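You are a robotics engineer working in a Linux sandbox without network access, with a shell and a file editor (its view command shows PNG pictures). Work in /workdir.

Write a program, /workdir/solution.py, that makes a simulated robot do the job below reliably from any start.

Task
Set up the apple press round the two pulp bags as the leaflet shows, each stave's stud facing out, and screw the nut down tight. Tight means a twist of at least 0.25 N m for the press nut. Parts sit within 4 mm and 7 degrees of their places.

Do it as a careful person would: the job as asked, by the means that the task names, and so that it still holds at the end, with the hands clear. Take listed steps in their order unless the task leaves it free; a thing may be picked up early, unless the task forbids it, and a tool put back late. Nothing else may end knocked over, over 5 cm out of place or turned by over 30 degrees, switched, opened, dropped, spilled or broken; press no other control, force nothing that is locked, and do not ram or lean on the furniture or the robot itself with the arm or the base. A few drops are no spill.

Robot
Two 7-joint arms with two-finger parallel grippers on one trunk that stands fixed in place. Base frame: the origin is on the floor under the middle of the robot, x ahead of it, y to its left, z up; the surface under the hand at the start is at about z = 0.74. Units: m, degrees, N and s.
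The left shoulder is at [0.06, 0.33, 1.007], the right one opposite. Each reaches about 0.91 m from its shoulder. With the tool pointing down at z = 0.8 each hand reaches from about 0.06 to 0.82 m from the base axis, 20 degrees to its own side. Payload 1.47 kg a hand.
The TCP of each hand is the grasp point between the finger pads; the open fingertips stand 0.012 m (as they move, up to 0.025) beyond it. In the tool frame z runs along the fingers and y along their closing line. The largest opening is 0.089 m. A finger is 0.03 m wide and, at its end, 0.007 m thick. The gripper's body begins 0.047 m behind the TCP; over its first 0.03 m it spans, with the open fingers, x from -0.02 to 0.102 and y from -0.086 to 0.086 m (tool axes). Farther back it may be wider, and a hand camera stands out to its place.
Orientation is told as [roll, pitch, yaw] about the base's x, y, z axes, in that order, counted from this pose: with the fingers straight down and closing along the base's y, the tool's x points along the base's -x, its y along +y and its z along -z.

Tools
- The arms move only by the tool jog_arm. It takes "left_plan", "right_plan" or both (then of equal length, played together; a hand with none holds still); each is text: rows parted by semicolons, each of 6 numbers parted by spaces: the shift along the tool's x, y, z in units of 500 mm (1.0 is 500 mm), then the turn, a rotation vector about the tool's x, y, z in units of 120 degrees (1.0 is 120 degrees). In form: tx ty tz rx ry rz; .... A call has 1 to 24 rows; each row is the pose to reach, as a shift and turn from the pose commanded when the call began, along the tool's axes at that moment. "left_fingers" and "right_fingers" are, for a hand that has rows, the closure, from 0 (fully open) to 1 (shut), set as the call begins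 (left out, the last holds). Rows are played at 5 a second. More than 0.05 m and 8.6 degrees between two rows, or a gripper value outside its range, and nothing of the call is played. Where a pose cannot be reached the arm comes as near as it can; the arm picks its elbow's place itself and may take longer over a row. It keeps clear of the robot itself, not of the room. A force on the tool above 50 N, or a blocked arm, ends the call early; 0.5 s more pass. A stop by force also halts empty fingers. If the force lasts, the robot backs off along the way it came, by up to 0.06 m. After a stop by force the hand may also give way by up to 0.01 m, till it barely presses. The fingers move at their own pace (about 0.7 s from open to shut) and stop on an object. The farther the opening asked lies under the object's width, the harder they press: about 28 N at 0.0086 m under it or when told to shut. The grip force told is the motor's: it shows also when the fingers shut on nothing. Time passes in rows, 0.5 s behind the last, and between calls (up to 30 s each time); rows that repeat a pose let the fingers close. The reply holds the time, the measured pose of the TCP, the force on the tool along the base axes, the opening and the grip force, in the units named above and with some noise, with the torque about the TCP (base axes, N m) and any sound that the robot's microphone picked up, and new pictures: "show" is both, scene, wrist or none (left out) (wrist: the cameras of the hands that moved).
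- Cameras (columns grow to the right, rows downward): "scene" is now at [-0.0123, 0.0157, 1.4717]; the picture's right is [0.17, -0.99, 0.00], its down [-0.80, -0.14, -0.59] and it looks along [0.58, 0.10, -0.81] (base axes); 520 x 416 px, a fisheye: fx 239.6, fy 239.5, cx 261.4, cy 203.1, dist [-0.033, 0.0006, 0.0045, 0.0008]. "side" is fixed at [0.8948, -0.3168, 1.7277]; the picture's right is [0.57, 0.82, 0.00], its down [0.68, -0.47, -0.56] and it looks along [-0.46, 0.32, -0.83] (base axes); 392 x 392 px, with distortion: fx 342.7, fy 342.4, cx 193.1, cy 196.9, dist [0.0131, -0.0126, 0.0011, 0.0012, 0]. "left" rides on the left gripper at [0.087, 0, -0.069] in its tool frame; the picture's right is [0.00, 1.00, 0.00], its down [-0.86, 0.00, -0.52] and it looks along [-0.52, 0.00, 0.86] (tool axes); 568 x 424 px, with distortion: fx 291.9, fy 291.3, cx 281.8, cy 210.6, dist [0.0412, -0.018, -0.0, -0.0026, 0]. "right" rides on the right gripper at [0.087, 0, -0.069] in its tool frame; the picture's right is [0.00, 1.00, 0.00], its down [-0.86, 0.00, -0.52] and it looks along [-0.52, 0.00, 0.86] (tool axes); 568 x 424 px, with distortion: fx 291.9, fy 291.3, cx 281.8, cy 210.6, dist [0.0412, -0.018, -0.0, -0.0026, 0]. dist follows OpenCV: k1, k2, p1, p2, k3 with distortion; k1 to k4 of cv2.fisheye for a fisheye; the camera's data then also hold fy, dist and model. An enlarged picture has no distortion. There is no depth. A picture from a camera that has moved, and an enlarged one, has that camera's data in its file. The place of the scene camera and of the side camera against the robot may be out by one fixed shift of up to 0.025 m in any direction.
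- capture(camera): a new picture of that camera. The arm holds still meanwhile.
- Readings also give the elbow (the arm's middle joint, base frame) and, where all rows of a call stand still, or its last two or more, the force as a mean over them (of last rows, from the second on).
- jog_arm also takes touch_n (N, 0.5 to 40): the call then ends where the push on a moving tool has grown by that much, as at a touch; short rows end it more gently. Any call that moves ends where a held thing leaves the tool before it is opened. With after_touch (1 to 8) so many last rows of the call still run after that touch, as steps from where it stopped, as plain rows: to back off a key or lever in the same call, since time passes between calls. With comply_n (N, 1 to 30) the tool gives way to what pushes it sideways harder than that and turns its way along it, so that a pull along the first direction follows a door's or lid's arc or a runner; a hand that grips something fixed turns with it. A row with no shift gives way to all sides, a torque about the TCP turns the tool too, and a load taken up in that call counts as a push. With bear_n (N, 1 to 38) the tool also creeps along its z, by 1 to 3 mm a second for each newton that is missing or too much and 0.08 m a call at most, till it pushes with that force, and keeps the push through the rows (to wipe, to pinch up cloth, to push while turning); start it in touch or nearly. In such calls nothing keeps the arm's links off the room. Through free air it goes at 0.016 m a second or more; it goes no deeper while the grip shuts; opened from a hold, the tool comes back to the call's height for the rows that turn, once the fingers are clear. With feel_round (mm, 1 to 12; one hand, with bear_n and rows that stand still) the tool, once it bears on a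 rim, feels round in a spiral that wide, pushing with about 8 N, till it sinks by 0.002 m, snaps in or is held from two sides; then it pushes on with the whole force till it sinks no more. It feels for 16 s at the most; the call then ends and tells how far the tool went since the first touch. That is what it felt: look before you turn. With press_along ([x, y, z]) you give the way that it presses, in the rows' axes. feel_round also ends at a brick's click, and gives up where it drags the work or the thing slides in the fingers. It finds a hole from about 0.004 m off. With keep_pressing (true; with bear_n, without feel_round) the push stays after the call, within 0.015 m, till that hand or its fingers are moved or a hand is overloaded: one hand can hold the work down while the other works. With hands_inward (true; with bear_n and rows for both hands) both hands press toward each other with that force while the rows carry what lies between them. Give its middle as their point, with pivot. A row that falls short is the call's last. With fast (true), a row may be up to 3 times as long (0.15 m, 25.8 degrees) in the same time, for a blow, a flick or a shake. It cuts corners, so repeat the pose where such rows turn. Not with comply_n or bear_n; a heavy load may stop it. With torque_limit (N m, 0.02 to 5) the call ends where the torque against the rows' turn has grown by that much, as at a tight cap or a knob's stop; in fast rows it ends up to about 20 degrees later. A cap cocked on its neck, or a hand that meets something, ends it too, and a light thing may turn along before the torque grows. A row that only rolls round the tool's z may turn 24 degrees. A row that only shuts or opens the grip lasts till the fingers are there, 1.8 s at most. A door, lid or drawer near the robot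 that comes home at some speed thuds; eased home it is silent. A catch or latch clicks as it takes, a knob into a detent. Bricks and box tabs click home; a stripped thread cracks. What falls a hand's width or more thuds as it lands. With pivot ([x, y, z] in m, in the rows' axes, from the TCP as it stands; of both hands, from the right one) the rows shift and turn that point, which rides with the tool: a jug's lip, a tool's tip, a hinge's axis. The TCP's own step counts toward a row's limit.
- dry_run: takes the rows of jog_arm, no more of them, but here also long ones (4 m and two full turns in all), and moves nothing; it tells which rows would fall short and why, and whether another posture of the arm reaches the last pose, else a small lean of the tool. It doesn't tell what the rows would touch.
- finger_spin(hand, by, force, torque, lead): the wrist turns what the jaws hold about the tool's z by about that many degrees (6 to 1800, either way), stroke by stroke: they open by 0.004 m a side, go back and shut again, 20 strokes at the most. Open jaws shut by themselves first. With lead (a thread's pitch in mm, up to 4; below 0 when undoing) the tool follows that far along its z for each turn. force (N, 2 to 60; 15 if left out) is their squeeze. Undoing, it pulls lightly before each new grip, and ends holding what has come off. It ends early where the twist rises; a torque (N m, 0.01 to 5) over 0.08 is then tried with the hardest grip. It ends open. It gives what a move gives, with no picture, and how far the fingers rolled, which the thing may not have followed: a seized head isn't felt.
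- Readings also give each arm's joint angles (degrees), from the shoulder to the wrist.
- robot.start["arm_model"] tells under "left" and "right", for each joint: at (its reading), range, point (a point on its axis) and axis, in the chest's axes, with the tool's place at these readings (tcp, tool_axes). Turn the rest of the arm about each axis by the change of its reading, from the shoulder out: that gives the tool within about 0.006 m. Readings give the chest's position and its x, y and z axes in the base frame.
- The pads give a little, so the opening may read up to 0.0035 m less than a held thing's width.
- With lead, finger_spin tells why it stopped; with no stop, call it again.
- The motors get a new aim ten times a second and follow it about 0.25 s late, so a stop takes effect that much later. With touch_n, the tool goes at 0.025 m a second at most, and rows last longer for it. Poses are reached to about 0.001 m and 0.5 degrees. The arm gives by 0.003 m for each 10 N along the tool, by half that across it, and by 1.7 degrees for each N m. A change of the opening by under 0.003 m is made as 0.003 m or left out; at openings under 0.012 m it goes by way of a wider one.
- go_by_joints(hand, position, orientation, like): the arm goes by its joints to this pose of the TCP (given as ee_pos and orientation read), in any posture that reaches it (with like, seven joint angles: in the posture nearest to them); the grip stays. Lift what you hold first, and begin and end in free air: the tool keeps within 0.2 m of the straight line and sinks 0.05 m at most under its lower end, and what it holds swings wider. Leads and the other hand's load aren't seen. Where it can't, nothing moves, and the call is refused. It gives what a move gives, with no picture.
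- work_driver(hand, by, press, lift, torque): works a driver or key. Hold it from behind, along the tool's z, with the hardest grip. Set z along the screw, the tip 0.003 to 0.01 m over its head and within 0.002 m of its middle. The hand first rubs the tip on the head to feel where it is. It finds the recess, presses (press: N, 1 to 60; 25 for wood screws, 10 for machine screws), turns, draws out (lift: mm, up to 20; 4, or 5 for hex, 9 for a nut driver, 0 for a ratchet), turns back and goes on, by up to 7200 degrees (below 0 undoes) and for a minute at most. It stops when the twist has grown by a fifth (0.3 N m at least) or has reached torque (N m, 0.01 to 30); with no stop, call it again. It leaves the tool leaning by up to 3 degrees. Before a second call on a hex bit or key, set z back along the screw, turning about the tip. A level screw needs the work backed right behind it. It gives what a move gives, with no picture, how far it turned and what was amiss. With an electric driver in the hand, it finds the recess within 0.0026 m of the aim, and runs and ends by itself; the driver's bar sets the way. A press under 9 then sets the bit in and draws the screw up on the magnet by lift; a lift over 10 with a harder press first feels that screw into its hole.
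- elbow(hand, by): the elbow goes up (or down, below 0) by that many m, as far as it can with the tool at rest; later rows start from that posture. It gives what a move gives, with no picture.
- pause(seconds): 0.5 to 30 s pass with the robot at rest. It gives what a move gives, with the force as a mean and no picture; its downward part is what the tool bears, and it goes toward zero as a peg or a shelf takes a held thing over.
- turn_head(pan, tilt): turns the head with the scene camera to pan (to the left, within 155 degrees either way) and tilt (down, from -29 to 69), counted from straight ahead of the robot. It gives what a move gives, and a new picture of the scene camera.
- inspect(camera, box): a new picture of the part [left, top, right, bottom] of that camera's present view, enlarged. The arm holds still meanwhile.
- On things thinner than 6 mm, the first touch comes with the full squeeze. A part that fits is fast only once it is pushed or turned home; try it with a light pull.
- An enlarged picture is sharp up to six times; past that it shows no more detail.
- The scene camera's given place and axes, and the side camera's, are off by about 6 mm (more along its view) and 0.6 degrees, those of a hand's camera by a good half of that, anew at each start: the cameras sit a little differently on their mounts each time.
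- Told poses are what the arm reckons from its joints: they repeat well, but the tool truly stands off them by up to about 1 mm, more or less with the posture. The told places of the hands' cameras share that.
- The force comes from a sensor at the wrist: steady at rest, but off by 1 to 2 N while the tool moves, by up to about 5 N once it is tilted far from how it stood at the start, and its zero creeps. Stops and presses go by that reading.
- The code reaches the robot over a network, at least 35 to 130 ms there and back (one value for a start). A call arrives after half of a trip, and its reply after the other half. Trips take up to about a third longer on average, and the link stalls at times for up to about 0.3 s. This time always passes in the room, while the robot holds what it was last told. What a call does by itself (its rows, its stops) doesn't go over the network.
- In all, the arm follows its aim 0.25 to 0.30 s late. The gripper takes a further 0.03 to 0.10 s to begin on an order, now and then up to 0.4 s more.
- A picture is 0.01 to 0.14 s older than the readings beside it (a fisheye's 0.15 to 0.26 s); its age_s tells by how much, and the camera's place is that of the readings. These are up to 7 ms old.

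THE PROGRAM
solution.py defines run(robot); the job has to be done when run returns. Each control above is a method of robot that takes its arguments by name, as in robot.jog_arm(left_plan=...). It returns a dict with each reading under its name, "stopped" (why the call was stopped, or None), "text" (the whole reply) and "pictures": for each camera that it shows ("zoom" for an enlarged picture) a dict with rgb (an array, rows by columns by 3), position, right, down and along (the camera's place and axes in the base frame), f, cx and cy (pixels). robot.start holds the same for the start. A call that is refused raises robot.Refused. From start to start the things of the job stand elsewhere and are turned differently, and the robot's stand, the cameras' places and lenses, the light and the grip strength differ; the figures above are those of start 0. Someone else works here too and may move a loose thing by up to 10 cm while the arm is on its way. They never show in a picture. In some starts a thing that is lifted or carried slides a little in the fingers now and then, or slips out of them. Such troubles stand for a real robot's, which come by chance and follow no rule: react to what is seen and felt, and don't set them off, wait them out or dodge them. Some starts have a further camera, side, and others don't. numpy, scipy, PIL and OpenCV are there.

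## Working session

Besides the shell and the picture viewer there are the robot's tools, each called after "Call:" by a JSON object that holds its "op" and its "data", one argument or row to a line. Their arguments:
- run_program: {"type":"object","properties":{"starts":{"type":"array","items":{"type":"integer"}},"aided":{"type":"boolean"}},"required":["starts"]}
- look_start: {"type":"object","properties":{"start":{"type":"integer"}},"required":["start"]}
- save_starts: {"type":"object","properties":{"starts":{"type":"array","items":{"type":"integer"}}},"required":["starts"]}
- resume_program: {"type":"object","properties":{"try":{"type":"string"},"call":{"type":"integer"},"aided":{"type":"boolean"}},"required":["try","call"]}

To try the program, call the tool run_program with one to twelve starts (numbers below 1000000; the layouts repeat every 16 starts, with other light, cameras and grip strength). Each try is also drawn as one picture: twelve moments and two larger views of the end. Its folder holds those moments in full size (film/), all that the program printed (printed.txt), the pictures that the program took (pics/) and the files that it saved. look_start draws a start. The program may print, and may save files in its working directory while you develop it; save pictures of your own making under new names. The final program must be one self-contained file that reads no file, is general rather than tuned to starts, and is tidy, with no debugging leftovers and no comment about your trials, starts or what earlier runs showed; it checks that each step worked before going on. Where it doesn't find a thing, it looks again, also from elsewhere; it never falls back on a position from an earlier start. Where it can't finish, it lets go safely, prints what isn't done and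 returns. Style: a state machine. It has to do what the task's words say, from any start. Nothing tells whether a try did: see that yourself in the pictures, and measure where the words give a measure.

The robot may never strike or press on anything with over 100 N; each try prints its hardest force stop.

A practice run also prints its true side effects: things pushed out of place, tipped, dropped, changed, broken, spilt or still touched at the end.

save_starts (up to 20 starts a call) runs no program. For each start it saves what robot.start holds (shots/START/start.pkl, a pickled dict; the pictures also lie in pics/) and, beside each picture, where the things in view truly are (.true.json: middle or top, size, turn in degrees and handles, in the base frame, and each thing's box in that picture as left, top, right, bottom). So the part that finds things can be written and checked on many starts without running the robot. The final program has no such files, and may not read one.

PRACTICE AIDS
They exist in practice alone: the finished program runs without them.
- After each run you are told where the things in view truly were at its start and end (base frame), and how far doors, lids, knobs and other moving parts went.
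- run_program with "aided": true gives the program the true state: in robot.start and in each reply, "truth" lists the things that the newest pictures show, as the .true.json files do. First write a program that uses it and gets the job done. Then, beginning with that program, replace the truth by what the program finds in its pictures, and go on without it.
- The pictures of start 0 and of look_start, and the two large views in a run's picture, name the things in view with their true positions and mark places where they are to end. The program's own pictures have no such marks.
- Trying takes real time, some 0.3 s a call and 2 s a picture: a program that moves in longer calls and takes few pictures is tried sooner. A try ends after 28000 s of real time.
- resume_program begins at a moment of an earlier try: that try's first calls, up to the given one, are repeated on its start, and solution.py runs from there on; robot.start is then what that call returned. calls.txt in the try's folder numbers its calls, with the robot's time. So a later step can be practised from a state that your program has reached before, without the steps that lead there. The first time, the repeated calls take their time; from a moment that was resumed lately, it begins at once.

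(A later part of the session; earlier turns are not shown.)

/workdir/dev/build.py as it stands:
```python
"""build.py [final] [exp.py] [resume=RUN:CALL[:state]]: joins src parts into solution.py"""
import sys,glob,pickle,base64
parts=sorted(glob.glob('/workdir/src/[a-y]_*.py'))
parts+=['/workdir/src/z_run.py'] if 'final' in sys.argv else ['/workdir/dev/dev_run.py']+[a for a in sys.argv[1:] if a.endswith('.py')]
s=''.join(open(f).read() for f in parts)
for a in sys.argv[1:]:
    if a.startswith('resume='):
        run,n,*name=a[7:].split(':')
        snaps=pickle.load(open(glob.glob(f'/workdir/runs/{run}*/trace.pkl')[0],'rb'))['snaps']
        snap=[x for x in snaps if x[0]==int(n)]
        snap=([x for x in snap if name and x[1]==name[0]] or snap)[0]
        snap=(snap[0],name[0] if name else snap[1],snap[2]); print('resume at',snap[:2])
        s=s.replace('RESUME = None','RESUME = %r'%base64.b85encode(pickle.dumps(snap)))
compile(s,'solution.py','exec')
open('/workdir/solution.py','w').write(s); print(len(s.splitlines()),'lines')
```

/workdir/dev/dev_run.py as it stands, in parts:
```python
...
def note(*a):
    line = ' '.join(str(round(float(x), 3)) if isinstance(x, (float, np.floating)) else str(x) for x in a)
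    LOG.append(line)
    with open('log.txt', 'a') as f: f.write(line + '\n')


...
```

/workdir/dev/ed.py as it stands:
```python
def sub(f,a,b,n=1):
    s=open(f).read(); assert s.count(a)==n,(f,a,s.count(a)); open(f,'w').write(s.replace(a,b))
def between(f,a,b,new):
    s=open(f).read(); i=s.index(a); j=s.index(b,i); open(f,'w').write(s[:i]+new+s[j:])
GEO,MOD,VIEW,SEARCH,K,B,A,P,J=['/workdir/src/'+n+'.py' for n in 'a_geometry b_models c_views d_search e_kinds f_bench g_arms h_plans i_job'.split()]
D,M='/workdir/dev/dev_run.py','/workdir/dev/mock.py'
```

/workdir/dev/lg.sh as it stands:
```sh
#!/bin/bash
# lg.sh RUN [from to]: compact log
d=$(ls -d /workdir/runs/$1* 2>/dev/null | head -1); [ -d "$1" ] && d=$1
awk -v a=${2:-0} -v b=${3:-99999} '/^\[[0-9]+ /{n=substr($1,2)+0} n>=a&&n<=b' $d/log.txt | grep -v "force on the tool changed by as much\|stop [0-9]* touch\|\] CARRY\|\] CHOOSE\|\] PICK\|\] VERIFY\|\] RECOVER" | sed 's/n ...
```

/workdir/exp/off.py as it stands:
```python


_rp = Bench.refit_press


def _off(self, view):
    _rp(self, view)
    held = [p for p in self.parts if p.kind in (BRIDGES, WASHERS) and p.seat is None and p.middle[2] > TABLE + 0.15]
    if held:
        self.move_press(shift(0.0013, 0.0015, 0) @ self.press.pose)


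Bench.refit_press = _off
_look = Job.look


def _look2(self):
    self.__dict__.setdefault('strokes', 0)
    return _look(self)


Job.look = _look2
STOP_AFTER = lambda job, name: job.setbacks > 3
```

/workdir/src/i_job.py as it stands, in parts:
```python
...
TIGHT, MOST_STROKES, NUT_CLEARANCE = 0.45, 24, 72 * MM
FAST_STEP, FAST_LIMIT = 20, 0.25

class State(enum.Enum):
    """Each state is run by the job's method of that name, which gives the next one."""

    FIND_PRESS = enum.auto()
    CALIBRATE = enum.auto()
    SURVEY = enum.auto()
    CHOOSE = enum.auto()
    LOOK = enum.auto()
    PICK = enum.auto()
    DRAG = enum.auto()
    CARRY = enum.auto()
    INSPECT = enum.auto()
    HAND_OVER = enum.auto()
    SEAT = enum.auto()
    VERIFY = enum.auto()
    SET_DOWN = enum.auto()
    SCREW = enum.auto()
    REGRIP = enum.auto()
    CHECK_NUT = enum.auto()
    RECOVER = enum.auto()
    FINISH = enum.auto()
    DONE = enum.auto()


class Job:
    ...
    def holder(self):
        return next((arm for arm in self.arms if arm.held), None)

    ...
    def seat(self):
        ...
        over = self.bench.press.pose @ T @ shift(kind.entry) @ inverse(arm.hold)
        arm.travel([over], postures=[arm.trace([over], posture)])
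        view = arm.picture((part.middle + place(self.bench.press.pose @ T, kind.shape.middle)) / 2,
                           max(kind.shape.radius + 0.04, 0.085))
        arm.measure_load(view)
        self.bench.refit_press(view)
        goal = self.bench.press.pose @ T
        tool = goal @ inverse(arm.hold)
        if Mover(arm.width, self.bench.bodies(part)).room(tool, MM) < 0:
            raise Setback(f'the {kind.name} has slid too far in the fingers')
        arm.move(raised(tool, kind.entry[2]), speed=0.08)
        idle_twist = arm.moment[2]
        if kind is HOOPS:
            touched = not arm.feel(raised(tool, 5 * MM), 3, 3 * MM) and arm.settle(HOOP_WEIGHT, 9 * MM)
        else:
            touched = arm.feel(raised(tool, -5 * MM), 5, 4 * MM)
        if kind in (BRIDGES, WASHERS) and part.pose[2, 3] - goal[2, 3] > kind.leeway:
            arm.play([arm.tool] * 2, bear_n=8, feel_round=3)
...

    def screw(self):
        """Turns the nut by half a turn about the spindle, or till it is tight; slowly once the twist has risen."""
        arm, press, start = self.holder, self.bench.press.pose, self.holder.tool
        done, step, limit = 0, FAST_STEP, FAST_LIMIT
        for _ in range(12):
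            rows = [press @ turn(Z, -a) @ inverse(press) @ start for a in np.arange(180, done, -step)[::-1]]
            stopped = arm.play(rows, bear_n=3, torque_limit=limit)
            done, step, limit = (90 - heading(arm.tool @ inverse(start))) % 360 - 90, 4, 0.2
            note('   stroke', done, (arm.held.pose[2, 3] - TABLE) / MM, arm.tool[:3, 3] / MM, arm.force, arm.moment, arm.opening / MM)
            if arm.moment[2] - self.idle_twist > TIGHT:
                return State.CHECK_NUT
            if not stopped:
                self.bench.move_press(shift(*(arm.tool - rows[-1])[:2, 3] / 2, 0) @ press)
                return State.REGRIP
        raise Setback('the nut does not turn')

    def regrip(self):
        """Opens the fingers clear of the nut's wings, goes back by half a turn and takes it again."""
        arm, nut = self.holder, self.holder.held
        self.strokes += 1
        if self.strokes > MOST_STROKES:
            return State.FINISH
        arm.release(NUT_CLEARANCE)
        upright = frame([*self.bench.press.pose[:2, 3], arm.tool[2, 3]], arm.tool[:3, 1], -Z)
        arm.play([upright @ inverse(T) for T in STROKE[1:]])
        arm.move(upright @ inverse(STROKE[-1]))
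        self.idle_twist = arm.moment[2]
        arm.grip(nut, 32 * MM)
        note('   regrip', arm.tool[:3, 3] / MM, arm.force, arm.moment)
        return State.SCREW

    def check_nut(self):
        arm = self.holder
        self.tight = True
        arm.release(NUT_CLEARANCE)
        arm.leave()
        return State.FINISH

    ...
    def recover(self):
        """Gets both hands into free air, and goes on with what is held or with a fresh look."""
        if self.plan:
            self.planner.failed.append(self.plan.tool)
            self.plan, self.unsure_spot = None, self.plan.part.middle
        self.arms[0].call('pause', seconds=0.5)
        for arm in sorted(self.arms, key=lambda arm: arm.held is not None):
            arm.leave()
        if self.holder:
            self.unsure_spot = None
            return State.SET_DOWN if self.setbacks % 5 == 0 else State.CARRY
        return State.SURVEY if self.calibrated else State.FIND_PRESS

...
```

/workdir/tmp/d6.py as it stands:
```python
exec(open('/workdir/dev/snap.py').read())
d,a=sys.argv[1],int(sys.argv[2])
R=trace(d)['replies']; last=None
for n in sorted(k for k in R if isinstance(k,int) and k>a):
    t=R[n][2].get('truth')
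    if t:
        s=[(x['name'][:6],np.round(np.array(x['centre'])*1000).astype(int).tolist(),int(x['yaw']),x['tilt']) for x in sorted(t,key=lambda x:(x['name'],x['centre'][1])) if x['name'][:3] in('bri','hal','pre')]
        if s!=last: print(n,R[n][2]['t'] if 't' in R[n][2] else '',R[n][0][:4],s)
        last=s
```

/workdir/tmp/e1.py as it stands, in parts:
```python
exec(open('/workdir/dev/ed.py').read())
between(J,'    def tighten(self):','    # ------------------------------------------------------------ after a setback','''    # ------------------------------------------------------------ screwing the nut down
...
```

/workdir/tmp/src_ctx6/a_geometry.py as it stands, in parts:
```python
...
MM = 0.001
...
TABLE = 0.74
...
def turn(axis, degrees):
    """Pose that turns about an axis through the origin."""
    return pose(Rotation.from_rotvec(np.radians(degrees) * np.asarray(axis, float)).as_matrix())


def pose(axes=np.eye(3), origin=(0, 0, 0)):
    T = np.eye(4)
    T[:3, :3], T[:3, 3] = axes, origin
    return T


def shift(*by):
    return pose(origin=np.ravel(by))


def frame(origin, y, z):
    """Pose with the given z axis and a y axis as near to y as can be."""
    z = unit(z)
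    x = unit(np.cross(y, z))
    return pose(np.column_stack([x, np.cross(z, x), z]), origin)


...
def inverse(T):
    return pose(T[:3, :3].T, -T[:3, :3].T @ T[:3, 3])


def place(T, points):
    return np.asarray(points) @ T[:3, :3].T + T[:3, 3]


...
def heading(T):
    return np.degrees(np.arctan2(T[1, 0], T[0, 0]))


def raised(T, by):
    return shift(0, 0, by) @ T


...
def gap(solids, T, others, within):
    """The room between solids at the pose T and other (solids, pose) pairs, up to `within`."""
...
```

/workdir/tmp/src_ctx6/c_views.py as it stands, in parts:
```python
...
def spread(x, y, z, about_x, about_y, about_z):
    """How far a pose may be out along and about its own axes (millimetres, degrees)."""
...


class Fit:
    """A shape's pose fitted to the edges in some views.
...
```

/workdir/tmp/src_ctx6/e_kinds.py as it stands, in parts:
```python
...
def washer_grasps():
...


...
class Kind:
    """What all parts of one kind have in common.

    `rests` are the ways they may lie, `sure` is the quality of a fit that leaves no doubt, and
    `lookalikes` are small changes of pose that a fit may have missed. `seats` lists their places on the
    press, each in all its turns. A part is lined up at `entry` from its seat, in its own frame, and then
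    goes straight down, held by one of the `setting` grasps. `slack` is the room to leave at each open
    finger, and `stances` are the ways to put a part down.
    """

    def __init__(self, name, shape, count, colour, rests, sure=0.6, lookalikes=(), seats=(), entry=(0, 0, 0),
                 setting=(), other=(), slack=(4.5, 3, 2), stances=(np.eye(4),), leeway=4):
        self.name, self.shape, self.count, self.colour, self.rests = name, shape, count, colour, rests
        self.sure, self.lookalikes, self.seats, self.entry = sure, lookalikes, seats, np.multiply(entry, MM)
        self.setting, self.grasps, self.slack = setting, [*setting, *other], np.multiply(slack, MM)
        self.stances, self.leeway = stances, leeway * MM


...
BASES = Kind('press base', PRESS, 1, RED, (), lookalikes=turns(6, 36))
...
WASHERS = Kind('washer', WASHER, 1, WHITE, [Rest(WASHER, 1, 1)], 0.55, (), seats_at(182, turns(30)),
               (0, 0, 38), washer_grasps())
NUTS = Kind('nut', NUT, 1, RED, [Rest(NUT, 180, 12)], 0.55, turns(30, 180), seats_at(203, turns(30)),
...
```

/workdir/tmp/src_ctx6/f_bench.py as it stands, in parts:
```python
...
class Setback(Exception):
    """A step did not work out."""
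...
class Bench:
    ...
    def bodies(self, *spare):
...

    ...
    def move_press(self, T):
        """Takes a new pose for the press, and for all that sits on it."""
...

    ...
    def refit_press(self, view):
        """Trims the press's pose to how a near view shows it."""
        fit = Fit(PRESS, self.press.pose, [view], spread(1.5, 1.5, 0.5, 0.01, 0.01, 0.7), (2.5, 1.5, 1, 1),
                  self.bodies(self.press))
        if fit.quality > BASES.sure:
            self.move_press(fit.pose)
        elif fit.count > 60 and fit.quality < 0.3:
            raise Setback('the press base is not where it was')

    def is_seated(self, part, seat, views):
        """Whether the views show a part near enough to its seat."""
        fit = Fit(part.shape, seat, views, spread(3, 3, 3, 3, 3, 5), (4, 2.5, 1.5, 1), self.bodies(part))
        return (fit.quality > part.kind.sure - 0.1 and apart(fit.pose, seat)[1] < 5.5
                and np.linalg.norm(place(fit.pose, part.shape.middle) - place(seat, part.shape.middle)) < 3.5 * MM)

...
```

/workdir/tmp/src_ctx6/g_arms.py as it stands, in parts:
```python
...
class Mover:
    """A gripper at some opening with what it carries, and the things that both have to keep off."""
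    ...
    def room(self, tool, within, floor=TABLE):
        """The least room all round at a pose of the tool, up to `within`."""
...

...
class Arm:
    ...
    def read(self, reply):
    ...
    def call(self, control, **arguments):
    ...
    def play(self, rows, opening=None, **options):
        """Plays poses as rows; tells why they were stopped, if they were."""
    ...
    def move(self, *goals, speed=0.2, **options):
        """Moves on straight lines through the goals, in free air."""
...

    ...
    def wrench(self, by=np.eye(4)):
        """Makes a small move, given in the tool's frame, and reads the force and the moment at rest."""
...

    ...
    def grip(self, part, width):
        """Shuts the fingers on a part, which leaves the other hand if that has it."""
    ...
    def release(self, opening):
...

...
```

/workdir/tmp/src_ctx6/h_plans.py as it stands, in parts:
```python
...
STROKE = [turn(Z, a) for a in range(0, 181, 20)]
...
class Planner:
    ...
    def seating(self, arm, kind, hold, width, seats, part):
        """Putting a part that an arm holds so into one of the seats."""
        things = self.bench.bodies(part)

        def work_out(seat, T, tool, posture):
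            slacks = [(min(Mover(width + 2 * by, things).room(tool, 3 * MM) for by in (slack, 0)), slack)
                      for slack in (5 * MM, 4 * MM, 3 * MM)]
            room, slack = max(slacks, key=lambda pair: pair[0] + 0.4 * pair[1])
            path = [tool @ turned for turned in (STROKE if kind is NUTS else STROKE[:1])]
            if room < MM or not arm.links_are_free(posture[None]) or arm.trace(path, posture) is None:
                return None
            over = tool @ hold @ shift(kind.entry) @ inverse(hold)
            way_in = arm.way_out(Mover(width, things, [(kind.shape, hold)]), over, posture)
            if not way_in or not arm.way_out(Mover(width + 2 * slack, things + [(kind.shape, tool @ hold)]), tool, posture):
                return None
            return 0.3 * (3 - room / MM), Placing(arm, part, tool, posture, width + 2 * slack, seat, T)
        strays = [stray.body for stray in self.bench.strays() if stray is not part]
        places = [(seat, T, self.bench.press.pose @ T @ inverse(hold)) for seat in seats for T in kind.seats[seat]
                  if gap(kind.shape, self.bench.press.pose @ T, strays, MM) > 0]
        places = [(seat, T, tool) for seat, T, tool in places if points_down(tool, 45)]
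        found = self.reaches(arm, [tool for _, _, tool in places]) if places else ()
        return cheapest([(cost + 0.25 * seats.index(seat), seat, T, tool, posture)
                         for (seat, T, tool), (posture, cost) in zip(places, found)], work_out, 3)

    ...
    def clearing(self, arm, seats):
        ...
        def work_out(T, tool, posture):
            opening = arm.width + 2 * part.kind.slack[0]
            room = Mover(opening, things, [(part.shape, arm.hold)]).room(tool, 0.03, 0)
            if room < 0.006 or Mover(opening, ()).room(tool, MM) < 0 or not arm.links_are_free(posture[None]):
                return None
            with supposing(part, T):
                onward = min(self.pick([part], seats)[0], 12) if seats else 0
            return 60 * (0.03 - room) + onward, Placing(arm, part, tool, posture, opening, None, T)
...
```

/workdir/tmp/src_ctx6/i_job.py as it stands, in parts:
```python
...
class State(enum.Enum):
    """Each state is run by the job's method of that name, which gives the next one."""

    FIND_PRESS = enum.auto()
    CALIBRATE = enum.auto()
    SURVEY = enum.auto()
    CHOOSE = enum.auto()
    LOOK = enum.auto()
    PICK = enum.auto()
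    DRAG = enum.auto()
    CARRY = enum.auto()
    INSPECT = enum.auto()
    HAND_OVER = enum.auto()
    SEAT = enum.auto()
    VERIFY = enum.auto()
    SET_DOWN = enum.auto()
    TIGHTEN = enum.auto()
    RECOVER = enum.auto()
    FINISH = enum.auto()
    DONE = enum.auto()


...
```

```bash
cd /workdir; W=200 dev/lg.sh 015_start0 | head -120; OMP_NUM_THREADS=1 python3 tmp/d6.py 015_start0 444 | sed "s/'//g" | cut -c1-200
```

```text
[444 t=830,1] LOOK Pick l bridge at [269 108 752] tip [0 0 31] z [-0. -0. -1.] o0.049 way 2
 refit bridge True q 0.931 c 0.917 n 121 [-0. -0.8 -0. 0. 0. -0.1]
 ease [0.2 0.4 0.2 0.1 0.2 -0.4] [-0.2 0.2 0.4]
 grip 40.2 [-0.4 0.4 0.5] [0.1 1. 0.3]
[453 t=845,2] SEAT Placing l bridge at [270 107 872] tip [485 50 928] z [0. -0. -1.] o0.05 seat 0
 load bridge q 0.893 n 137 [-0.2 0.2 -0.4 0.1 -0. 0.1]
 press press base q 0.757 n 140 [0.2 -0.1 0.1 -0. 0. -0. ]
 feel True [0.4 0.1 -5.5 -0.2 -0. 0. ] [-0.2 -0.4 0.7] [-0.04 -0.05 -0.01]
 seated bridge True q 0.882 n 116 [-0.6 -0.5 0.2 -0.1 0. 0.2]
[462 t=859,4] LOOK Pick l washer at [264 -10 744] tip [0 0 26] z [-0. 0. -1.] o0.045 way 2
 refit washer True q 0.751 c 0.871 n 58 [0. -0.2 -0.2 0. -0. -0. ]
 ease [0.3 0.4 -0. -0. 0. 0.2] [0.2 0.4 0.5]
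 grip 35.1 [0.3 0.4 0.4] [-0.2 0.6 0. ]
[470 t=873,4] SEAT Placing l washer at [263 -10 865] tip [486 51 948] z [0. 0. -1.] o0.046 seat 0
 load washer q 0.689 n 59 [-0.3 0.4 -0.3 2.3 -0.4 0. ]
 press press base q 0.711 n 114 [-1.3 -1.1 -0. 0. -0. 0. ]
 feel True [1.3 0.3 -26.6 0. -0.1 0.1] [-0.7 -1.1 0.1] [0.02 -0.04 0. ]
 stop 477 stopped in row 2 (left hand): it sank and bears again, or is held from two sides; the commanded pose is now the measured one
 round [0.9 1.6 1.1 0.6 -0.3 0. ] [-0.9 0.7 1.3] [0.05 0.05 0.02]
 seated washer True q 0.777 n 41 [-1.2 -1.4 -0.2 0.1 0.2 0. ]
[480 t=888,5] LOOK Pick l nut at [257 -92 752] tip [0 0 29] z [0. 0. -1.] o0.039 way 2
 refit nut True q 0.753 c 0.997 n 81 [0.2 -0.3 0. 0. 0. 0.3]
 ease [-0. -0. 0.4 -0.2 -0.2 0. ] [-0.2 0.4 0.5]
 grip 30.0 [0. 0.6 0.4] [-0.3 0.9 -0.2]
[488 t=900,5] SEAT Placing l nut at [257 -93 873] tip [486 52 971] z [-0. 0. -1.] o0.04 seat 0
 load nut q 0.778 n 110 [0. 0.4 -0.8 -0.5 0.1 0.2]
 press press base q 0.799 n 207 [-0.9 -1.5 0. 0. -0. 0.1]
 feel True [0. 0.2 -3.9 -0.3 -0.1 0.2] [-0.9 -0.2 -1.5] [0.09 0.2 0. ]
[494 t=910,5] SCREW 
 stroke 180.1 200.536 [483.8 50.4 969.6] [-0.6 -3.1 0.2] [-0.02 0.02 0.03] 30.0
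[495 t=912,5] REGRIP 
 grip 30.0 [-0.1 0.3 0.3] [-0.3 0.9 0.2]
 regrip [484.7 50.1 968.1] [-0.1 0.3 0.3] [-0.01 0.02 -0.01]
[499 t=919,5] SCREW 
 stroke 180.3 199.635 [485.6 50.3 967.2] [0. -0.2 3.1] [0.07 0.08 -0.02] 30.0
[500 t=921,5] REGRIP 
 grip 30.0 [-0.4 0.1 0.2] [-0.5 1.2 -0.2]
 regrip [485.7 50.4 966.2] [-0.4 0.1 0.2] [0.03 -0.04 -0.01]
[504 t=928,5] SCREW 
 stroke 180.1 198.834 [484.3 50.4 965.4] [-0.6 0.7 2.8] [0.02 0.03 -0.01] 30.0
[505 t=930,5] REGRIP 
 grip 30.0 [0.2 -0.5 0.6] [-0.5 0.8 0. ]
 regrip [485.3 50.2 964.2] [0.2 -0.5 0.6] [-0.07 0.04 0. ]
[509 t=936,5] SCREW 
 stroke 180.5 197.932 [484.4 50.3 963.3] [0.5 -2.9 1.9] [0.03 0.05 0.03] 30.0
[510 t=939,5] REGRIP 
 grip 30.0 [0. -0.2 0.5] [-0.4 1.1 0. ]
 regrip [484.6 50.4 961.8] [0. -0.2 0.5] [-0.05 0.01 -0.01]
[514 t=945,5] SCREW 
 stroke 180.2 197.03 [485.3 50.4 960.9] [-0.5 0. 2.7] [0.01 0.01 0.02] 30.0
[515 t=948,5] REGRIP 
 grip 30.0 [0.4 -1. 0.7] [-0.6 1.1 0.3]
 regrip [484.9 50.3 959.2] [0.4 -1. 0.7] [-0.01 0.05 -0.01]
[519 t=954,5] SCREW 
 stroke 180.1 195.934 [485.1 50.2 958.1] [3.4 -1.3 1.5] [-0.26 0.02 0.04] 30.0
[520 t=956,5] REGRIP 
 grip 30.0 [-0.2 0. 0. ] [-0.3 0.8 0.1]
 regrip [485.2 50.4 958. ] [-0.2 0. 0. ] [0. -0.02 0. ]
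[524 t=963,5] SCREW 
 stroke 180.2 194.941 [484.7 50.4 957. ] [-0.9 0.4 2.6] [0. 0. 0.02] 30.0
[525 t=965,5] REGRIP 
 grip 30.0 [0.1 -1.4 0.1] [-0.1 0.9 0.3]
 regrip [485.4 50.4 956.1] [0.1 -1.4 0.1] [-0.07 0.01 -0.02]
[529 t=971,5] SCREW 
 stop 530 stopped in row 9 (left hand): the torque grew by the amount asked; the commanded pose is now the measured one
 stroke 179.0 194.162 [484.4 50.2 955.3] [0. 0. 0.8] [-0.09 -0.01 -0.12] 30.0
 stroke 179.3 194.159 [484.4 50.2 955.3] [-0.3 -0.1 0.1] [-0.26 -0.03 0.13] 30.0
[531 t=975,5] REGRIP 
 grip 30.0 [0. 0.1 0.3] [-0.5 1.1 0.1]
 regrip [484.7 50.3 955.6] [0. 0.1 0.3] [-0.02 0.02 -0.01]
[535 t=983,5] SCREW 
 stop 536 stopped in row 9 (left hand): the torque grew by the amount asked; the commanded pose is now the measured one
 stroke 153.9 193.718 [485.1 50.4 955.1] [0.9 1. 1.3] [0.01 -0.02 -0.2 ] 30.0
 stop 537 stopped in row 3 (left hand): the torque grew by the amount asked; the commanded pose is now the measured one
 stroke 155.5 193.718 [485.1 50.4 955.1] [0.3 1. 0.9] [-0.06 -0.03 -0.16] 30.0
 stop 538 stopped in row 3 (left hand): the torque grew by the amount asked; the commanded pose is now the measured one
 stroke 157.0 193.718 [485.1 50.4 955.1] [0.5 0.4 0.6] [0. 0.05 -0.16] 30.0
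 stop 539 stopped in row 3 (left hand): the torque grew by the amount asked; the commanded pose is now the measured one
 stroke 158.7 193.718 [485.1 50.4 955.1] [0. 0.6 0.6] [-0.05 0.01 -0.11] 30.0
 stop 540 stopped in row 3 (left hand): the torque grew by the amount asked; the commanded pose is now the measured one
 stroke 159.9 193.718 [485.1 50.4 955.1] [0.1 0. 0.5] [0.03 0. -0.15] 30.0
 stroke 179.1 193.618 [485.1 50.3 955. ] [-1. 0.8 4.8] [0.04 0.05 0.18] 30.0
[541 t=994,5] REGRIP 
 grip 30.0 [2.4 0.4 1.8] [-0.4 1. 0.2]
 regrip [485.1 50.4 955.9] [2.4 0.4 1.8] [-0.03 0.03 -0.03]
[545 t=1001,6] SCREW 
 stop 546 stopped in row 6 (left hand): the torque grew by the amount asked; the commanded pose is now the measured one
 stroke 107.801 193.285 [485. 50.2 955.4] [0.9 0.4 0.5] [-0.09 -0.21 -0.19] 30.0
 stop 547 stopped in row 4 (left hand): the torque grew by the amount asked; the commanded pose is now the measured one
 stroke 112.601 193.285 [485. 50.2 955.4] [0.6 0.5 1.9] [0.12 0.42 -0.19] 30.0
 stop 548 stopped in row 3 (left hand): the torque grew by the amount asked; the commanded pose is now the measured one
 stroke 116.601 193.285 [485. 50.2 955.4] [-0.6 0.8 0.1] [-0.17 -0.4 -0.13] 30.0
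 stop 549 stopped in row 3 (left hand): the torque grew by the amount asked; the commanded pose is now the measured one
 stroke 122.601 192.887 [484.8 50.1 955. ] [0.1 1.1 2. ] [0.18 0.39 -0.1 ] 30.0
 stop 550 stopped in row 3 (left hand): the torque grew by the amount asked; the commanded pose is now the measured one
 stroke 123.701 192.887 [484.8 50.1 955. ] [2.7 -1. 0.2] [0.16 0.24 -0.13] 30.0
 stop 551 stopped in row 4 (left hand): the torque grew by the amount asked; the commanded pose is now the measured one
 stroke 127.0 192.989 [484.8 50.1 955.1] [0.8 0.4 0.3] [-0.22 -0.18 -0.13] 30.0
 stop 552 stopped in row 3 (left hand): the torque grew by the amount asked; the commanded pose is now the measured one
 stroke 128.6 192.992 [484.7 50.1 955.1] [0.9 -0.5 0.1] [-0.12 -0.25 -0.16] 30.0
 stop 553 stopped in row 3 (left hand): the torque grew by the amount asked; the commanded pose is now the measured one
 stroke 132.5 192.989 [484.7 50.1 955.1] [1.6 -1.2 0.2] [-0.07 -0.17 -0.14] 30.0
 stop 554 stopped in row 3 (left hand): the torque grew by the amount asked; the commanded pose is now the measured one
 stroke 138.5 192.994 [484.7 50.1 955.1] [0.8 -0.4 0.1] [0.06 0.18 -0.16] 30.0
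 stop 555 stopped in row 3 (left hand): the torque grew by the amount asked; the commanded pose is now the measured one
 stroke 139.6 193.09 [484.8 50.2 955.2] [1.6 -0.8 0.3] [0.02 0.21 -0.16] 30.0
 stop 556 stopped in row 6 (left hand): the torque grew by the amount asked; the commanded pose is now the measured one
 stroke 155.4 192.99 [484.7 50.2 955.1] [0.2 0.4 0.8] [0.04 -0.2 -0.06] 30.0
 stop 557 stopped in row 7 (left hand): the torque grew by the amount asked; the commanded pose is now the measured one
 stroke 176.3 192.892 [484.7 50.3 955. ] [0.5 1. 1. ] [-0.09 -0.02 -0.06] 30.0
 SETBACK the nut does not turn
 stop 559 stopped in row 5 (left hand): the held thing left the tool; the commanded pose is now the measured one
 SETBACK the nut left the left hand
[560 t=1024,6] SURVEY 
 found press:1 leafl:1 rack:2 bag:2 tray:1 bridg:1 hoop:1 washe:1 nut:0 half :2 stave:10 MISSING nut
[568 t=1035,13] SURVEY 
 SETBACK the press base is not in sight
[595 t=1077,16] SURVEY 
 SETBACK the press base is not in sight
END 619 1107.5 20.557
445 831.3 jog_ [(bridge, [269, 107, 752], -85, 0), (half p, [485, 18, 877], -90, 0), (half p, [485, 79, 877], 91, 0), (press , [484, 49, 801], 92, 0)]
453 845.2 jog_ [(bridge, [269, 107, 872], -85, 0), (half p, [485, 18, 877], -90, 0), (half p, [485, 79, 877], 91, 0), (press , [484, 49, 801], 92, 0)]
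454 847.0 go_b [(bridge, [374, 62, 999], -88, 0), (half p, [485, 18, 877], -90, 0), (half p, [485, 79, 877], 91, 0), (press , [484, 49, 801], 92, 0)]
455 848.2 go_b [(bridge, [486, 51, 986], -90, 0), (half p, [485, 18, 877], -90, 0), (half p, [485, 79, 877], 91, 0), (press , [484, 49, 801], 92, 0)]
456 849.9 jog_ [(bridge, [484, 50, 971], -90, 1), (half p, [485, 18, 877], -90, 0), (half p, [485, 79, 877], 91, 0), (press , [484, 49, 801], 92, 0)]
458 851.5 jog_ [(bridge, [486, 51, 971], -90, 0), (half p, [485, 18, 877], -90, 0), (half p, [485, 79, 877], 91, 0), (press , [484, 49, 801], 92, 0)]
459 855.8 jog_ [(bridge, [486, 51, 910], -90, 0), (half p, [485, 18, 877], -90, 0), (half p, [485, 79, 877], 91, 0), (press , [484, 49, 801], 92, 0)]
477 884.1 jog_ [(bridge, [485, 49, 910], -89, 0), (half p, [485, 18, 877], -90, 0), (half p, [485, 79, 877], 91, 0), (press , [484, 49, 801], 92, 0)]
530 974.5 jog_ [(bridge, [484, 49, 910], -90, 0), (half p, [485, 18, 877], -90, 0), (half p, [485, 79, 877], 91, 0), (press , [484, 49, 801], 92, 0)]
536 986.4 jog_ [(bridge, [484, 49, 910], -91, 0), (half p, [485, 18, 877], -90, 0), (half p, [486, 79, 877], 90, 0), (press , [484, 49, 801], 92, 0)]
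537 987.5 jog_ [(bridge, [484, 49, 910], -91, 0), (half p, [485, 18, 877], -90, 0), (half p, [486, 79, 877], 91, 0), (press , [484, 49, 801], 92, 0)]
540 990.9 jog_ [(bridge, [484, 49, 910], -91, 0), (half p, [485, 18, 877], -90, 0), (half p, [485, 79, 877], 91, 0), (press , [484, 49, 801], 92, 0)]
541 994.0 jog_ [(bridge, [485, 49, 910], -92, 0), (half p, [485, 18, 877], -90, 0), (half p, [486, 79, 877], 90, 0), (press , [484, 49, 801], 92, 0)]
546 1003.4 jog_ [(bridge, [485, 49, 910], -93, 0), (half p, [485, 18, 877], -91, 0), (half p, [486, 79, 877], 90, 0), (press , [484, 49, 801], 92, 0)]
548 1005.9 jog_ [(bridge, [485, 49, 910], -93, 0), (half p, [484, 18, 877], -91, 0), (half p, [486, 79, 877], 90, 0), (press , [484, 49, 801], 92, 0)]
557 1019.7 jog_ [(bridge, [485, 49, 910], -94, 0), (half p, [484, 18, 877], -91, 0), (half p, [486, 79, 877], 90, 0), (press , [484, 49, 801], 92, 0)]
559 1022.4 jog_ [(bridge, [479, 53, 910], -94, 0), (half p, [478, 22, 877], -91, 0), (half p, [480, 84, 877], 90, 0), (press , [477, 53, 801], 92, 0)]
```

View /workdir/runs/015_start0/film.png

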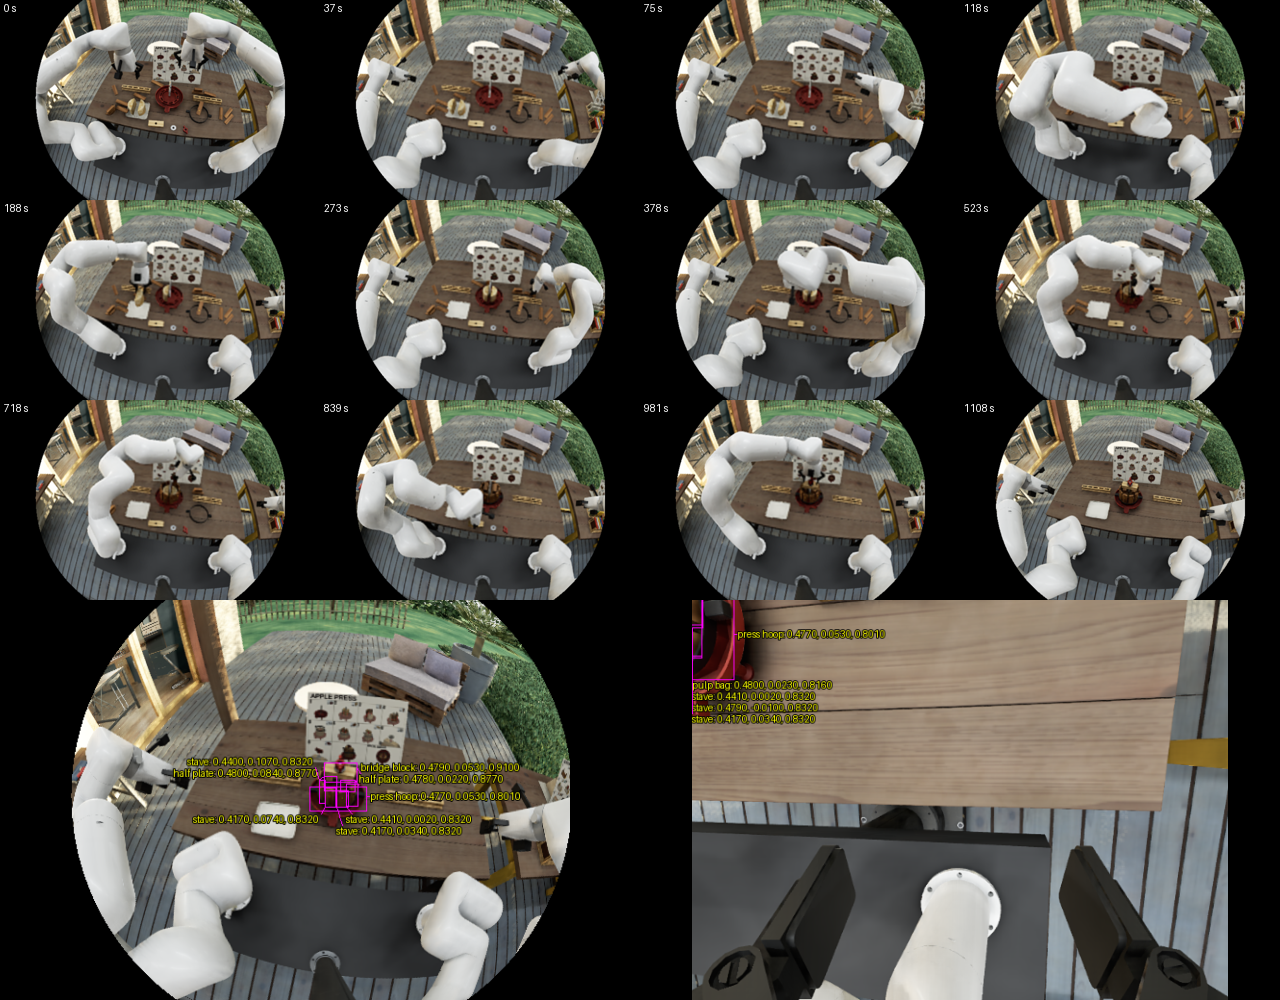

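```bash
cd /workdir && cat > tmp/e2.py <<'E'
exec(open('/workdir/dev/ed.py').read())
between(J,'    def screw(self):','    def check_nut(self):','''    def screw(self):
        """Turns the nut by half a turn about the spindle; in small steps from where the twist rises."""
        arm, press, start = self.holder, self.bench.press.pose, self.holder.tool
        rows = [press @ inverse(T) @ inverse(press) @ start for T in STROKE[1:]]
        if arm.play(rows, bear_n=3, torque_limit=SNUG) or arm.moment[2] - self.idle_twist > SNUG / 2:
            note('   snug', -heading(arm.tool @ inverse(start)), arm.tool[:3, 3] / MM, arm.force, arm.moment, arm.opening / MM)
            return State.TIGHTEN
        note('   stroke', (arm.held.pose[2, 3] - TABLE) / MM, arm.tool[:3, 3] / MM, arm.force, arm.moment, arm.opening / MM)
        self.bench.move_press(shift(*(arm.tool - rows[-1])[:2, 3] / 2, 0) @ press)
        return State.REGRIP

    def tighten(self):
        arm = self.holder
        for _ in range(12):
            twist = arm.wrench(turn(Z, 6))[5] - self.idle_twist
            note('   creep', heading(arm.tool), arm.tool[:3, 3] / MM, arm.force, arm.moment, arm.opening / MM, twist)
            if twist > TIGHT:
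                return State.CHECK_NUT
        return State.REGRIP

    def regrip(self):
        """Opens the fingers clear of the nut's wings, goes back by half a turn and takes it again."""
        arm, nut = self.holder, self.holder.held
        self.strokes += 1
        if self.strokes > MOST_STROKES:
            return State.FINISH
        arm.release(NUT_CLEARANCE)
        upright = frame(place(self.bench.press.pose, NUT_GRIP), arm.tool[:3, 1], -Z)
        arm.play([upright @ inverse(T) for T in STROKE[1:]])
        arm.move(upright @ inverse(STROKE[-1]))
        self.idle_twist = arm.moment[2]
        arm.grip(nut, 32 * MM)
        return State.SCREW

''')
sub(J,"    CHECK_NUT = enum.auto()\n","    TIGHTEN = enum.auto()\n    CHECK_NUT = enum.auto()\n")
sub(J,"FAST_STEP, FAST_LIMIT = 20, 0.25","SNUG, NUT_GRIP = 0.25, (0, 0, 223 * MM)")
sub(J,"""        self.arms[0].call('pause', seconds=0.5)
""","""        self.arms[0].call('pause', seconds=0.5)
        if self.holder and self.holder.held.seat is not None:
            self.holder.release(NUT_CLEARANCE)
""")
E
python3 tmp/e2.py; sed -i 's/self.move_press(shift(0.0013, 0.0015, 0)/self.move_press(shift(-0.002, 0.002, 0)/' exp/off.py; python3 dev/build.py exp/off.py resume=014_start0:444:look
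```

```text
resume at (444, 'look')
2335 lines
```

Call:
{"op": "resume_program", "data": {
  "try": "014_start0",
  "call": 444,
  "aided": true
}}

```text
start 0: the program ran to its end; ended at 939 s after 65 calls; force stops 0; side effects: none; picture: runs/016_start0/film.png
truly, at the start (base frame, m): pulp bag middle [0.353, 0.3, 0.784], turned 92.0 degrees; half plate middle [0.303, 0.46, 0.761], turned -116.0 degrees; pulp bag middle [0.356, 0.218, 0.784], turned -88.0 degrees; half plate middle [0.607, -0.177, 0.761], turned 3.0 degrees; stave middle [0.501, 0.514, 0.746], turned 130.0 degrees; stave middle [0.471, 0.278, 0.746], turned -21.0 degrees; stave middle [0.389, 0.399, 0.746], turned 171.0 degrees; stave middle [0.332, 0.376, 0.75], turned -13.0 degrees; stave middle [0.629, 0.168, 0.746], turned 159.0 degrees; stave middle [0.597, -0.288, 0.746], turned 174.0 degrees; stave middle [0.437, -0.445, 0.746], turned 49.0 degrees; stave middle [0.382, -0.443, 0.746], turned 45.0 degrees; stave middle [0.442, -0.191, 0.759], turned 76.0 degrees; stave middle [0.426, -0.374, 0.748], turned 80.0 degrees; press hoop middle [0.397, -0.186, 0.748], turned 85.0 degrees; bridge block middle [0.269, 0.107, 0.752], turned -85.0 degrees
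truly, at the end (base frame, m): pulp bag middle [0.484, 0.08, 0.816], turned 90.0 degrees; half plate middle [0.481, 0.019, 0.877], turned -91.0 degrees; pulp bag middle [0.482, 0.02, 0.816], turned -91.0 degrees; half plate middle [0.482, 0.08, 0.877], turned 90.0 degrees; stave middle [0.483, 0.116, 0.832], turned 178.0 degrees; stave middle [0.543, 0.07, 0.832], turned 108.0 degrees; stave middle [0.442, -0.001, 0.832], turned -37.0 degrees; stave middle [0.48, -0.014, 0.832], turned -1.0 degrees; stave middle [0.42, 0.072, 0.832], turned -109.0 degrees; stave middle [0.52, 0.103, 0.832], turned 143.0 degrees; stave middle [0.543, 0.031, 0.832], turned 72.0 degrees; stave middle [0.519, -0.002, 0.832], turned 35.0 degrees; stave middle [0.419, 0.032, 0.832], turned -73.0 degrees; stave middle [0.444, 0.104, 0.832], turned -145.0 degrees; press hoop middle [0.48, 0.05, 0.801], turned 91.0 degrees; bridge block middle [0.48, 0.052, 0.91], turned -91.0 degrees
REGRIP: jog_arm was refused: row 1 steps farther than a row can; nothing moved
Not done: nut not tight.
```

```bash
cd /workdir; W=200 dev/lg.sh 016_start0 | grep -v "REGRIP\|SCREW\|ease\|refit" | head -120; OMP_NUM_THREADS=1 python3 tmp/d6.py 016_start0 458 | sed "s/'//g" | cut -c1-130
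```

```text
[444 t=830,1] LOOK Pick l bridge at [269 108 752] tip [0 0 31] z [-0. -0. -1.] o0.049 way 2
 grip 40.2 [-0.1 0.3 0.3] [-0.1 0.9 0.5]
[453 t=847,1] SEAT Placing l bridge at [269 107 872] tip [484 51 929] z [-0. 0. -1.] o0.05 seat 0
 load bridge q 0.897 n 137 [-0.5 0.9 -0.1 0.2 -0.2 -0.4]
 press press base q 0.757 n 137 [0.1 -0.1 0.1 -0. 0. 0. ]
 feel True [0.7 -1.1 -5.7 0.1 0.1 -0.1] [3.2 -2. -0.2] [-0.04 -0.06 -0.01]
 seated bridge True q 0.91 n 116 [0.5 -0.9 0.1 0.1 0.2 0.2]
[462 t=861,3] LOOK Pick l washer at [264 -10 744] tip [0 0 26] z [-0. 0. -1.] o0.045 way 2
 grip 35.1 [0. 0.6 1. ] [-0.4 0.8 0.1]
[470 t=875,3] SEAT Placing l washer at [264 -11 864] tip [484 52 948] z [0. -0. -1.] o0.046 seat 0
 load washer q 0.798 n 60 [-0.1 1.5 -0.8 -0.6 0.3 0. ]
 press press base q 0.674 n 120 [1.3 -1.3 0.1 0. 0. -0. ]
 feel True [1.2 -0.2 -3.3 0. 0.4 -0. ] [3.2 -1.6 -0.5] [-0.1 -0.04 0. ]
 seated washer True q 0.796 n 40 [0.9 -2.5 -0.8 0.2 0.3 -0. ]
[479 t=887,3] LOOK Pick l nut at [257 -92 752] tip [0 0 29] z [0. 0. -1.] o0.039 way 2
 grip 30.0 [0. 0.3 0.7] [-0.6 1. -0.3]
[487 t=900,4] SEAT Placing l nut at [257 -92 872] tip [483 53 972] z [0. 0. -1.] o0.04 seat 0
 load nut q 0.761 n 110 [0.1 0.9 -0.8 -0.5 0.1 0.1]
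 press press base q 0.392 n 200 [-0.4 0.2 -0. -0. -0. 0.1]
 feel True [2. 2.2 -3.3 -0.2 0.3 0. ] [1. -2.1 0. ] [-0.06 -0.08 0.01]
 stroke 199.657 [480.4 51.6 969.8] [7.4 -9.6 2.1] [-0.32 -0.07 0.03] 30.0
 REFUSED jog_arm row 1 steps farther than a row can; nothing moved
 SETBACK jog_arm was refused: row 1 steps farther than a row can; nothing moved
 feel False [0.2 0.4 0. 0.1 0. 0. ] [0.1 0.5 0.1] [-0.06 0.04 0. ]
 feel False [-0.1 0. 0. 0. 0. 0. ] [0.2 0.3 0.3] [-0.02 0.06 -0.01]
[499 t=923,4] SURVEY 
 found press:1 leafl:1 rack:2 bag:2 tray:1 bridg:1 hoop:1 washe:1 nut:1 half :2 stave:10 
[507 t=935,5] FINISH 
END 508 938.8 4.959
459 857.1 jog_ [(bridge, [484, 51, 910], -90, 0), (half p, [485, 18, 877], -90, 0), (half p, [485, 79, 877], 91, 0), (press , [484
494 912.0 jog_ [(bridge, [480, 52, 910], -91, 0), (half p, [481, 19, 877], -91, 0), (half p, [482, 80, 877], 90, 0), (press , [480
```

```bash
cd /workdir && cat > tmp/e3.py <<'E'
exec(open('/workdir/dev/ed.py').read())
sub(J,"rows = [press @ inverse(T) @ inverse(press) @ start for T in STROKE[1:]]","rows = [press @ turn(Z, -angle) @ inverse(press) @ start for angle in np.linspace(0, 180, 24)[1:]]")
sub(J,"""        arm.play([upright @ inverse(T) for T in STROKE[1:]])
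        arm.move(upright @ inverse(STROKE[-1]))
""","""        arm.play([arm.tool @ inverse(T) for T in STROKE[1:]])
        for _ in range(2):
            arm.move(upright @ inverse(STROKE[-1]))
""")
between(B,"        fit = Fit(PRESS, self.press.pose, [view], spread(1.5","    def is_seated","""        for out, reaches in ((1.5, (2.5, 1.5, 1, 1)), (6, (8, 5, 3, 1.5, 1))):
            fit = Fit(PRESS, self.press.pose, [view], spread(out, out, 0.5, 0.01, 0.01, out / 2), reaches,
                      self.bodies(self.press))
            if fit.quality > BASES.sure:
                self.move_press(fit.pose)
                return
        if fit.count > 60 and fit.quality < 0.4:
            raise Setback('the press base is not where it was')

""")
E
python3 tmp/e3.py; cat runs/01[234]_start*/log.txt | grep "press press" | awk '{print $5,$7}' | sort -n | head -30 | tr '\n' ';'; sed -i 's/self.move_press(shift(-0.002, 0.002, 0)/self.move_press(shift(-0.002, -0.002, 0)/' exp/off.py; python3 dev/build.py exp/off.py resume=014_start0:444:look
```

```text
0.095 0.0;0.473 0.0;0.522 0.0;0.554 0.0;0.562 0.0;0.588 0.0;0.601 0.0;0.652 0.0;0.691 0.0;0.726 0.0;0.743 0.0;0.777 0.0;0.779 0.0;0.798 0.0;0.817 0.0;0.824 0.0;0.829 0.0;0.844 0.0;0.846 0.0;0.848 0.0;0.849 0.0;0.85 0.0;0.851 0.0;0.863 0.0;0.865 0.0;0.867 0.0;0.868 0.0;0.872 0.0;0.874 0.0;0.875 0.0;resume at (444, 'look')
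2338 lines
```

Call:
{"op": "resume_program", "data": {
  "try": "014_start0",
  "call": 444,
  "aided": true
}}

```text
start 0: the program ran to its end; ended at 899 s after 42 calls; force stops 0; side effects: press collar is still touched; picture: runs/017_start0/film.png
truly, at the start (base frame, m): pulp bag middle [0.353, 0.3, 0.784], turned 92.0 degrees; half plate middle [0.303, 0.46, 0.761], turned -116.0 degrees; pulp bag middle [0.356, 0.218, 0.784], turned -88.0 degrees; half plate middle [0.607, -0.177, 0.761], turned 3.0 degrees; stave middle [0.501, 0.514, 0.746], turned 130.0 degrees; stave middle [0.471, 0.278, 0.746], turned -21.0 degrees; stave middle [0.389, 0.399, 0.746], turned 171.0 degrees; stave middle [0.332, 0.376, 0.75], turned -13.0 degrees; stave middle [0.629, 0.168, 0.746], turned 159.0 degrees; stave middle [0.597, -0.288, 0.746], turned 174.0 degrees; stave middle [0.437, -0.445, 0.746], turned 49.0 degrees; stave middle [0.382, -0.443, 0.746], turned 45.0 degrees; stave middle [0.442, -0.191, 0.759], turned 76.0 degrees; stave middle [0.426, -0.374, 0.748], turned 80.0 degrees; press hoop middle [0.397, -0.186, 0.748], turned 85.0 degrees; bridge block middle [0.269, 0.107, 0.752], turned -85.0 degrees
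truly, at the end (base frame, m): pulp bag middle [0.487, 0.079, 0.816], turned 91.0 degrees; half plate middle [0.485, 0.018, 0.877], turned -90.0 degrees; pulp bag middle [0.486, 0.019, 0.816], turned -90.0 degrees; half plate middle [0.485, 0.079, 0.877], turned 91.0 degrees; stave middle [0.486, 0.115, 0.832], turned 179.0 degrees; stave middle [0.546, 0.07, 0.832], turned 109.0 degrees; stave middle [0.447, -0.003, 0.832], turned -37.0 degrees; stave middle [0.485, -0.015, 0.832], turned 0.0 degrees; stave middle [0.423, 0.07, 0.832], turned -108.0 degrees; stave middle [0.523, 0.102, 0.832], turned 144.0 degrees; stave middle [0.547, 0.03, 0.832], turned 73.0 degrees; stave middle [0.523, -0.002, 0.832], turned 36.0 degrees; stave middle [0.423, 0.029, 0.832], turned -72.0 degrees; stave middle [0.446, 0.103, 0.832], turned -144.0 degrees; press hoop middle [0.484, 0.049, 0.801], turned 92.0 degrees; bridge block middle [0.485, 0.049, 0.91], turned -90.0 degrees
SEAT: the washer stopped 10 mm over its seat
SEAT: the washer has slid too far in the fingers
SET_DOWN: there is no free spot for the washer
```

```bash
cd /workdir; W=200 dev/lg.sh 017_start0 | grep -v "REGRIP\|SCREW\|ease\|refit\|grip" | head -120; OMP_NUM_THREADS=1 python3 tmp/d6.py 017_start0 458 | sed "s/'//g" | cut -c1-130
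```

```text
[444 t=830,1] LOOK Pick l bridge at [269 108 752] tip [0 0 31] z [-0. -0. -1.] o0.049 way 2
[453 t=845,1] SEAT Placing l bridge at [269 107 872] tip [485 51 929] z [-0. 0. -1.] o0.05 seat 0
 load bridge q 0.892 n 137 [-0.1 0.2 -0. 0.2 -0.1 -0.1]
 press press base q 0.734 n 138 [-0.1 -0.3 0.1 -0. 0. 0. ]
 feel True [-0.3 -0.6 -52.3 -0.3 -0.1 0. ] [-0.2 1.2 0.5] [0.02 -0.05 0. ]
 stop 460 stopped in row 2 (left hand): it sank and bears again, or is held from two sides; the commanded pose is now the measured one
 round [-1.1 -2.2 -0.3 0. 0.1 -0.1] [-0.1 1. 0.6] [-0.04 -0.01 0. ]
 seated bridge True q 0.916 n 112 [1.9 0.8 0.2 -0.1 0.5 0.1]
[463 t=863,2] LOOK Pick l washer at [264 -10 744] tip [0 0 26] z [-0. 0. -1.] o0.045 way 2
[471 t=876,3] SEAT Placing l washer at [264 -11 865] tip [483 47 948] z [-0. -0. -1.] o0.046 seat 0
 load washer q 0.768 n 58 [-0.6 0.7 -0.5 -0.8 -0.5 0. ]
 press press base q 0.667 n 112 [2.2 2. -0. -0. 0. -1. ]
 feel True [-0. -0.7 -27.1 0. 0.3 -0.1] [1.4 -0.3 0.7] [-0.04 -0.03 -0.01]
 stop 478 stopped in row 2 (left hand): it sank and bears again, or is held from two sides; the commanded pose is now the measured one
 round [-0.4 -3. -10.2 0.2 0.9 0.2] [0.7 0.8 0.8] [-0.12 -0.05 -0.02]
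 SETBACK the washer stopped 10 mm over its seat
[481 t=892,3] SEAT Placing l washer at [486 51 980] tip [483 47 949] z [-0.01 0.02 -1. ] o0.046 seat 0
 load washer q 0.688 n 54 [-0.1 0.6 2.1 10.7 1.2 0. ]
 press press base q 0.771 n 109 [2. 2. 0. -0. -0. 0.4]
 SETBACK the washer has slid too far in the fingers
[486 t=899,3] SET_DOWN 
 SETBACK there is no free spot for the washer
END 486 898.6 3.215
459 853.7 jog_ [(bridge, [483, 48, 957], -90, 0), (half p, [485, 18, 877], -90, 0), (half p, [485, 79, 877], 91, 0), (press , [484
460 859.9 jog_ [(bridge, [485, 49, 910], -90, 0), (half p, [485, 18, 877], -90, 0), (half p, [485, 79, 877], 91, 0), (press , [484
```

```bash
cd /workdir && cat > tmp/e4.py <<'E'
exec(open('/workdir/dev/ed.py').read())
sub(K,"stances=(np.eye(4),), leeway=4):","stances=(np.eye(4),), leeway=4, drop=0):")
sub(K,"self.stances, self.leeway = stances, leeway * MM","self.stances, self.leeway, self.drop = stances, leeway * MM, drop * MM")
sub(K,"(0, 0, 38), washer_grasps())","(0, 0, 38), washer_grasps(), leeway=13, drop=6)")
sub(K,"""    finger, and `stances` are the ways to put a part down.
""","""    finger, and `stances` are the ways to put a part down. A part that stops less than `leeway` over its
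    seat slips in by itself, and the fingers need no room for the last `drop` of the way.
""")
sub(P,"""        places = [(seat, T, self.bench.press.pose @ T @ inverse(hold)) for seat in seats for T in kind.seats[seat]
                  if gap(kind.shape, self.bench.press.pose @ T, strays, MM) > 0]""","""        places = [(seat, T, raised(self.bench.press.pose @ T @ inverse(hold), kind.drop))
                  for seat in seats for T in kind.seats[seat] if gap(kind.shape, self.bench.press.pose @ T, strays, MM) > 0]""")
sub(P,"Mover(opening, ()).room(tool, MM) < 0 or","Mover(opening, ()).room(tool, 0, TABLE - 0.006) < 0 or")
sub(J,"room(tool, MM) < 0:\n            raise Setback(f'the {kind.name} has slid","room(raised(tool, kind.drop), MM) < 0:\n            raise Setback(f'the {kind.name} has slid")
E
python3 tmp/e4.py; sed -i 's/self.move_press(shift(-0.002, -0.002, 0)/self.move_press(shift(0, 0, 0)/' exp/off.py; python3 dev/build.py exp/off.py resume=014_start0:444:look
```

```text
resume at (444, 'look')
2339 lines
```

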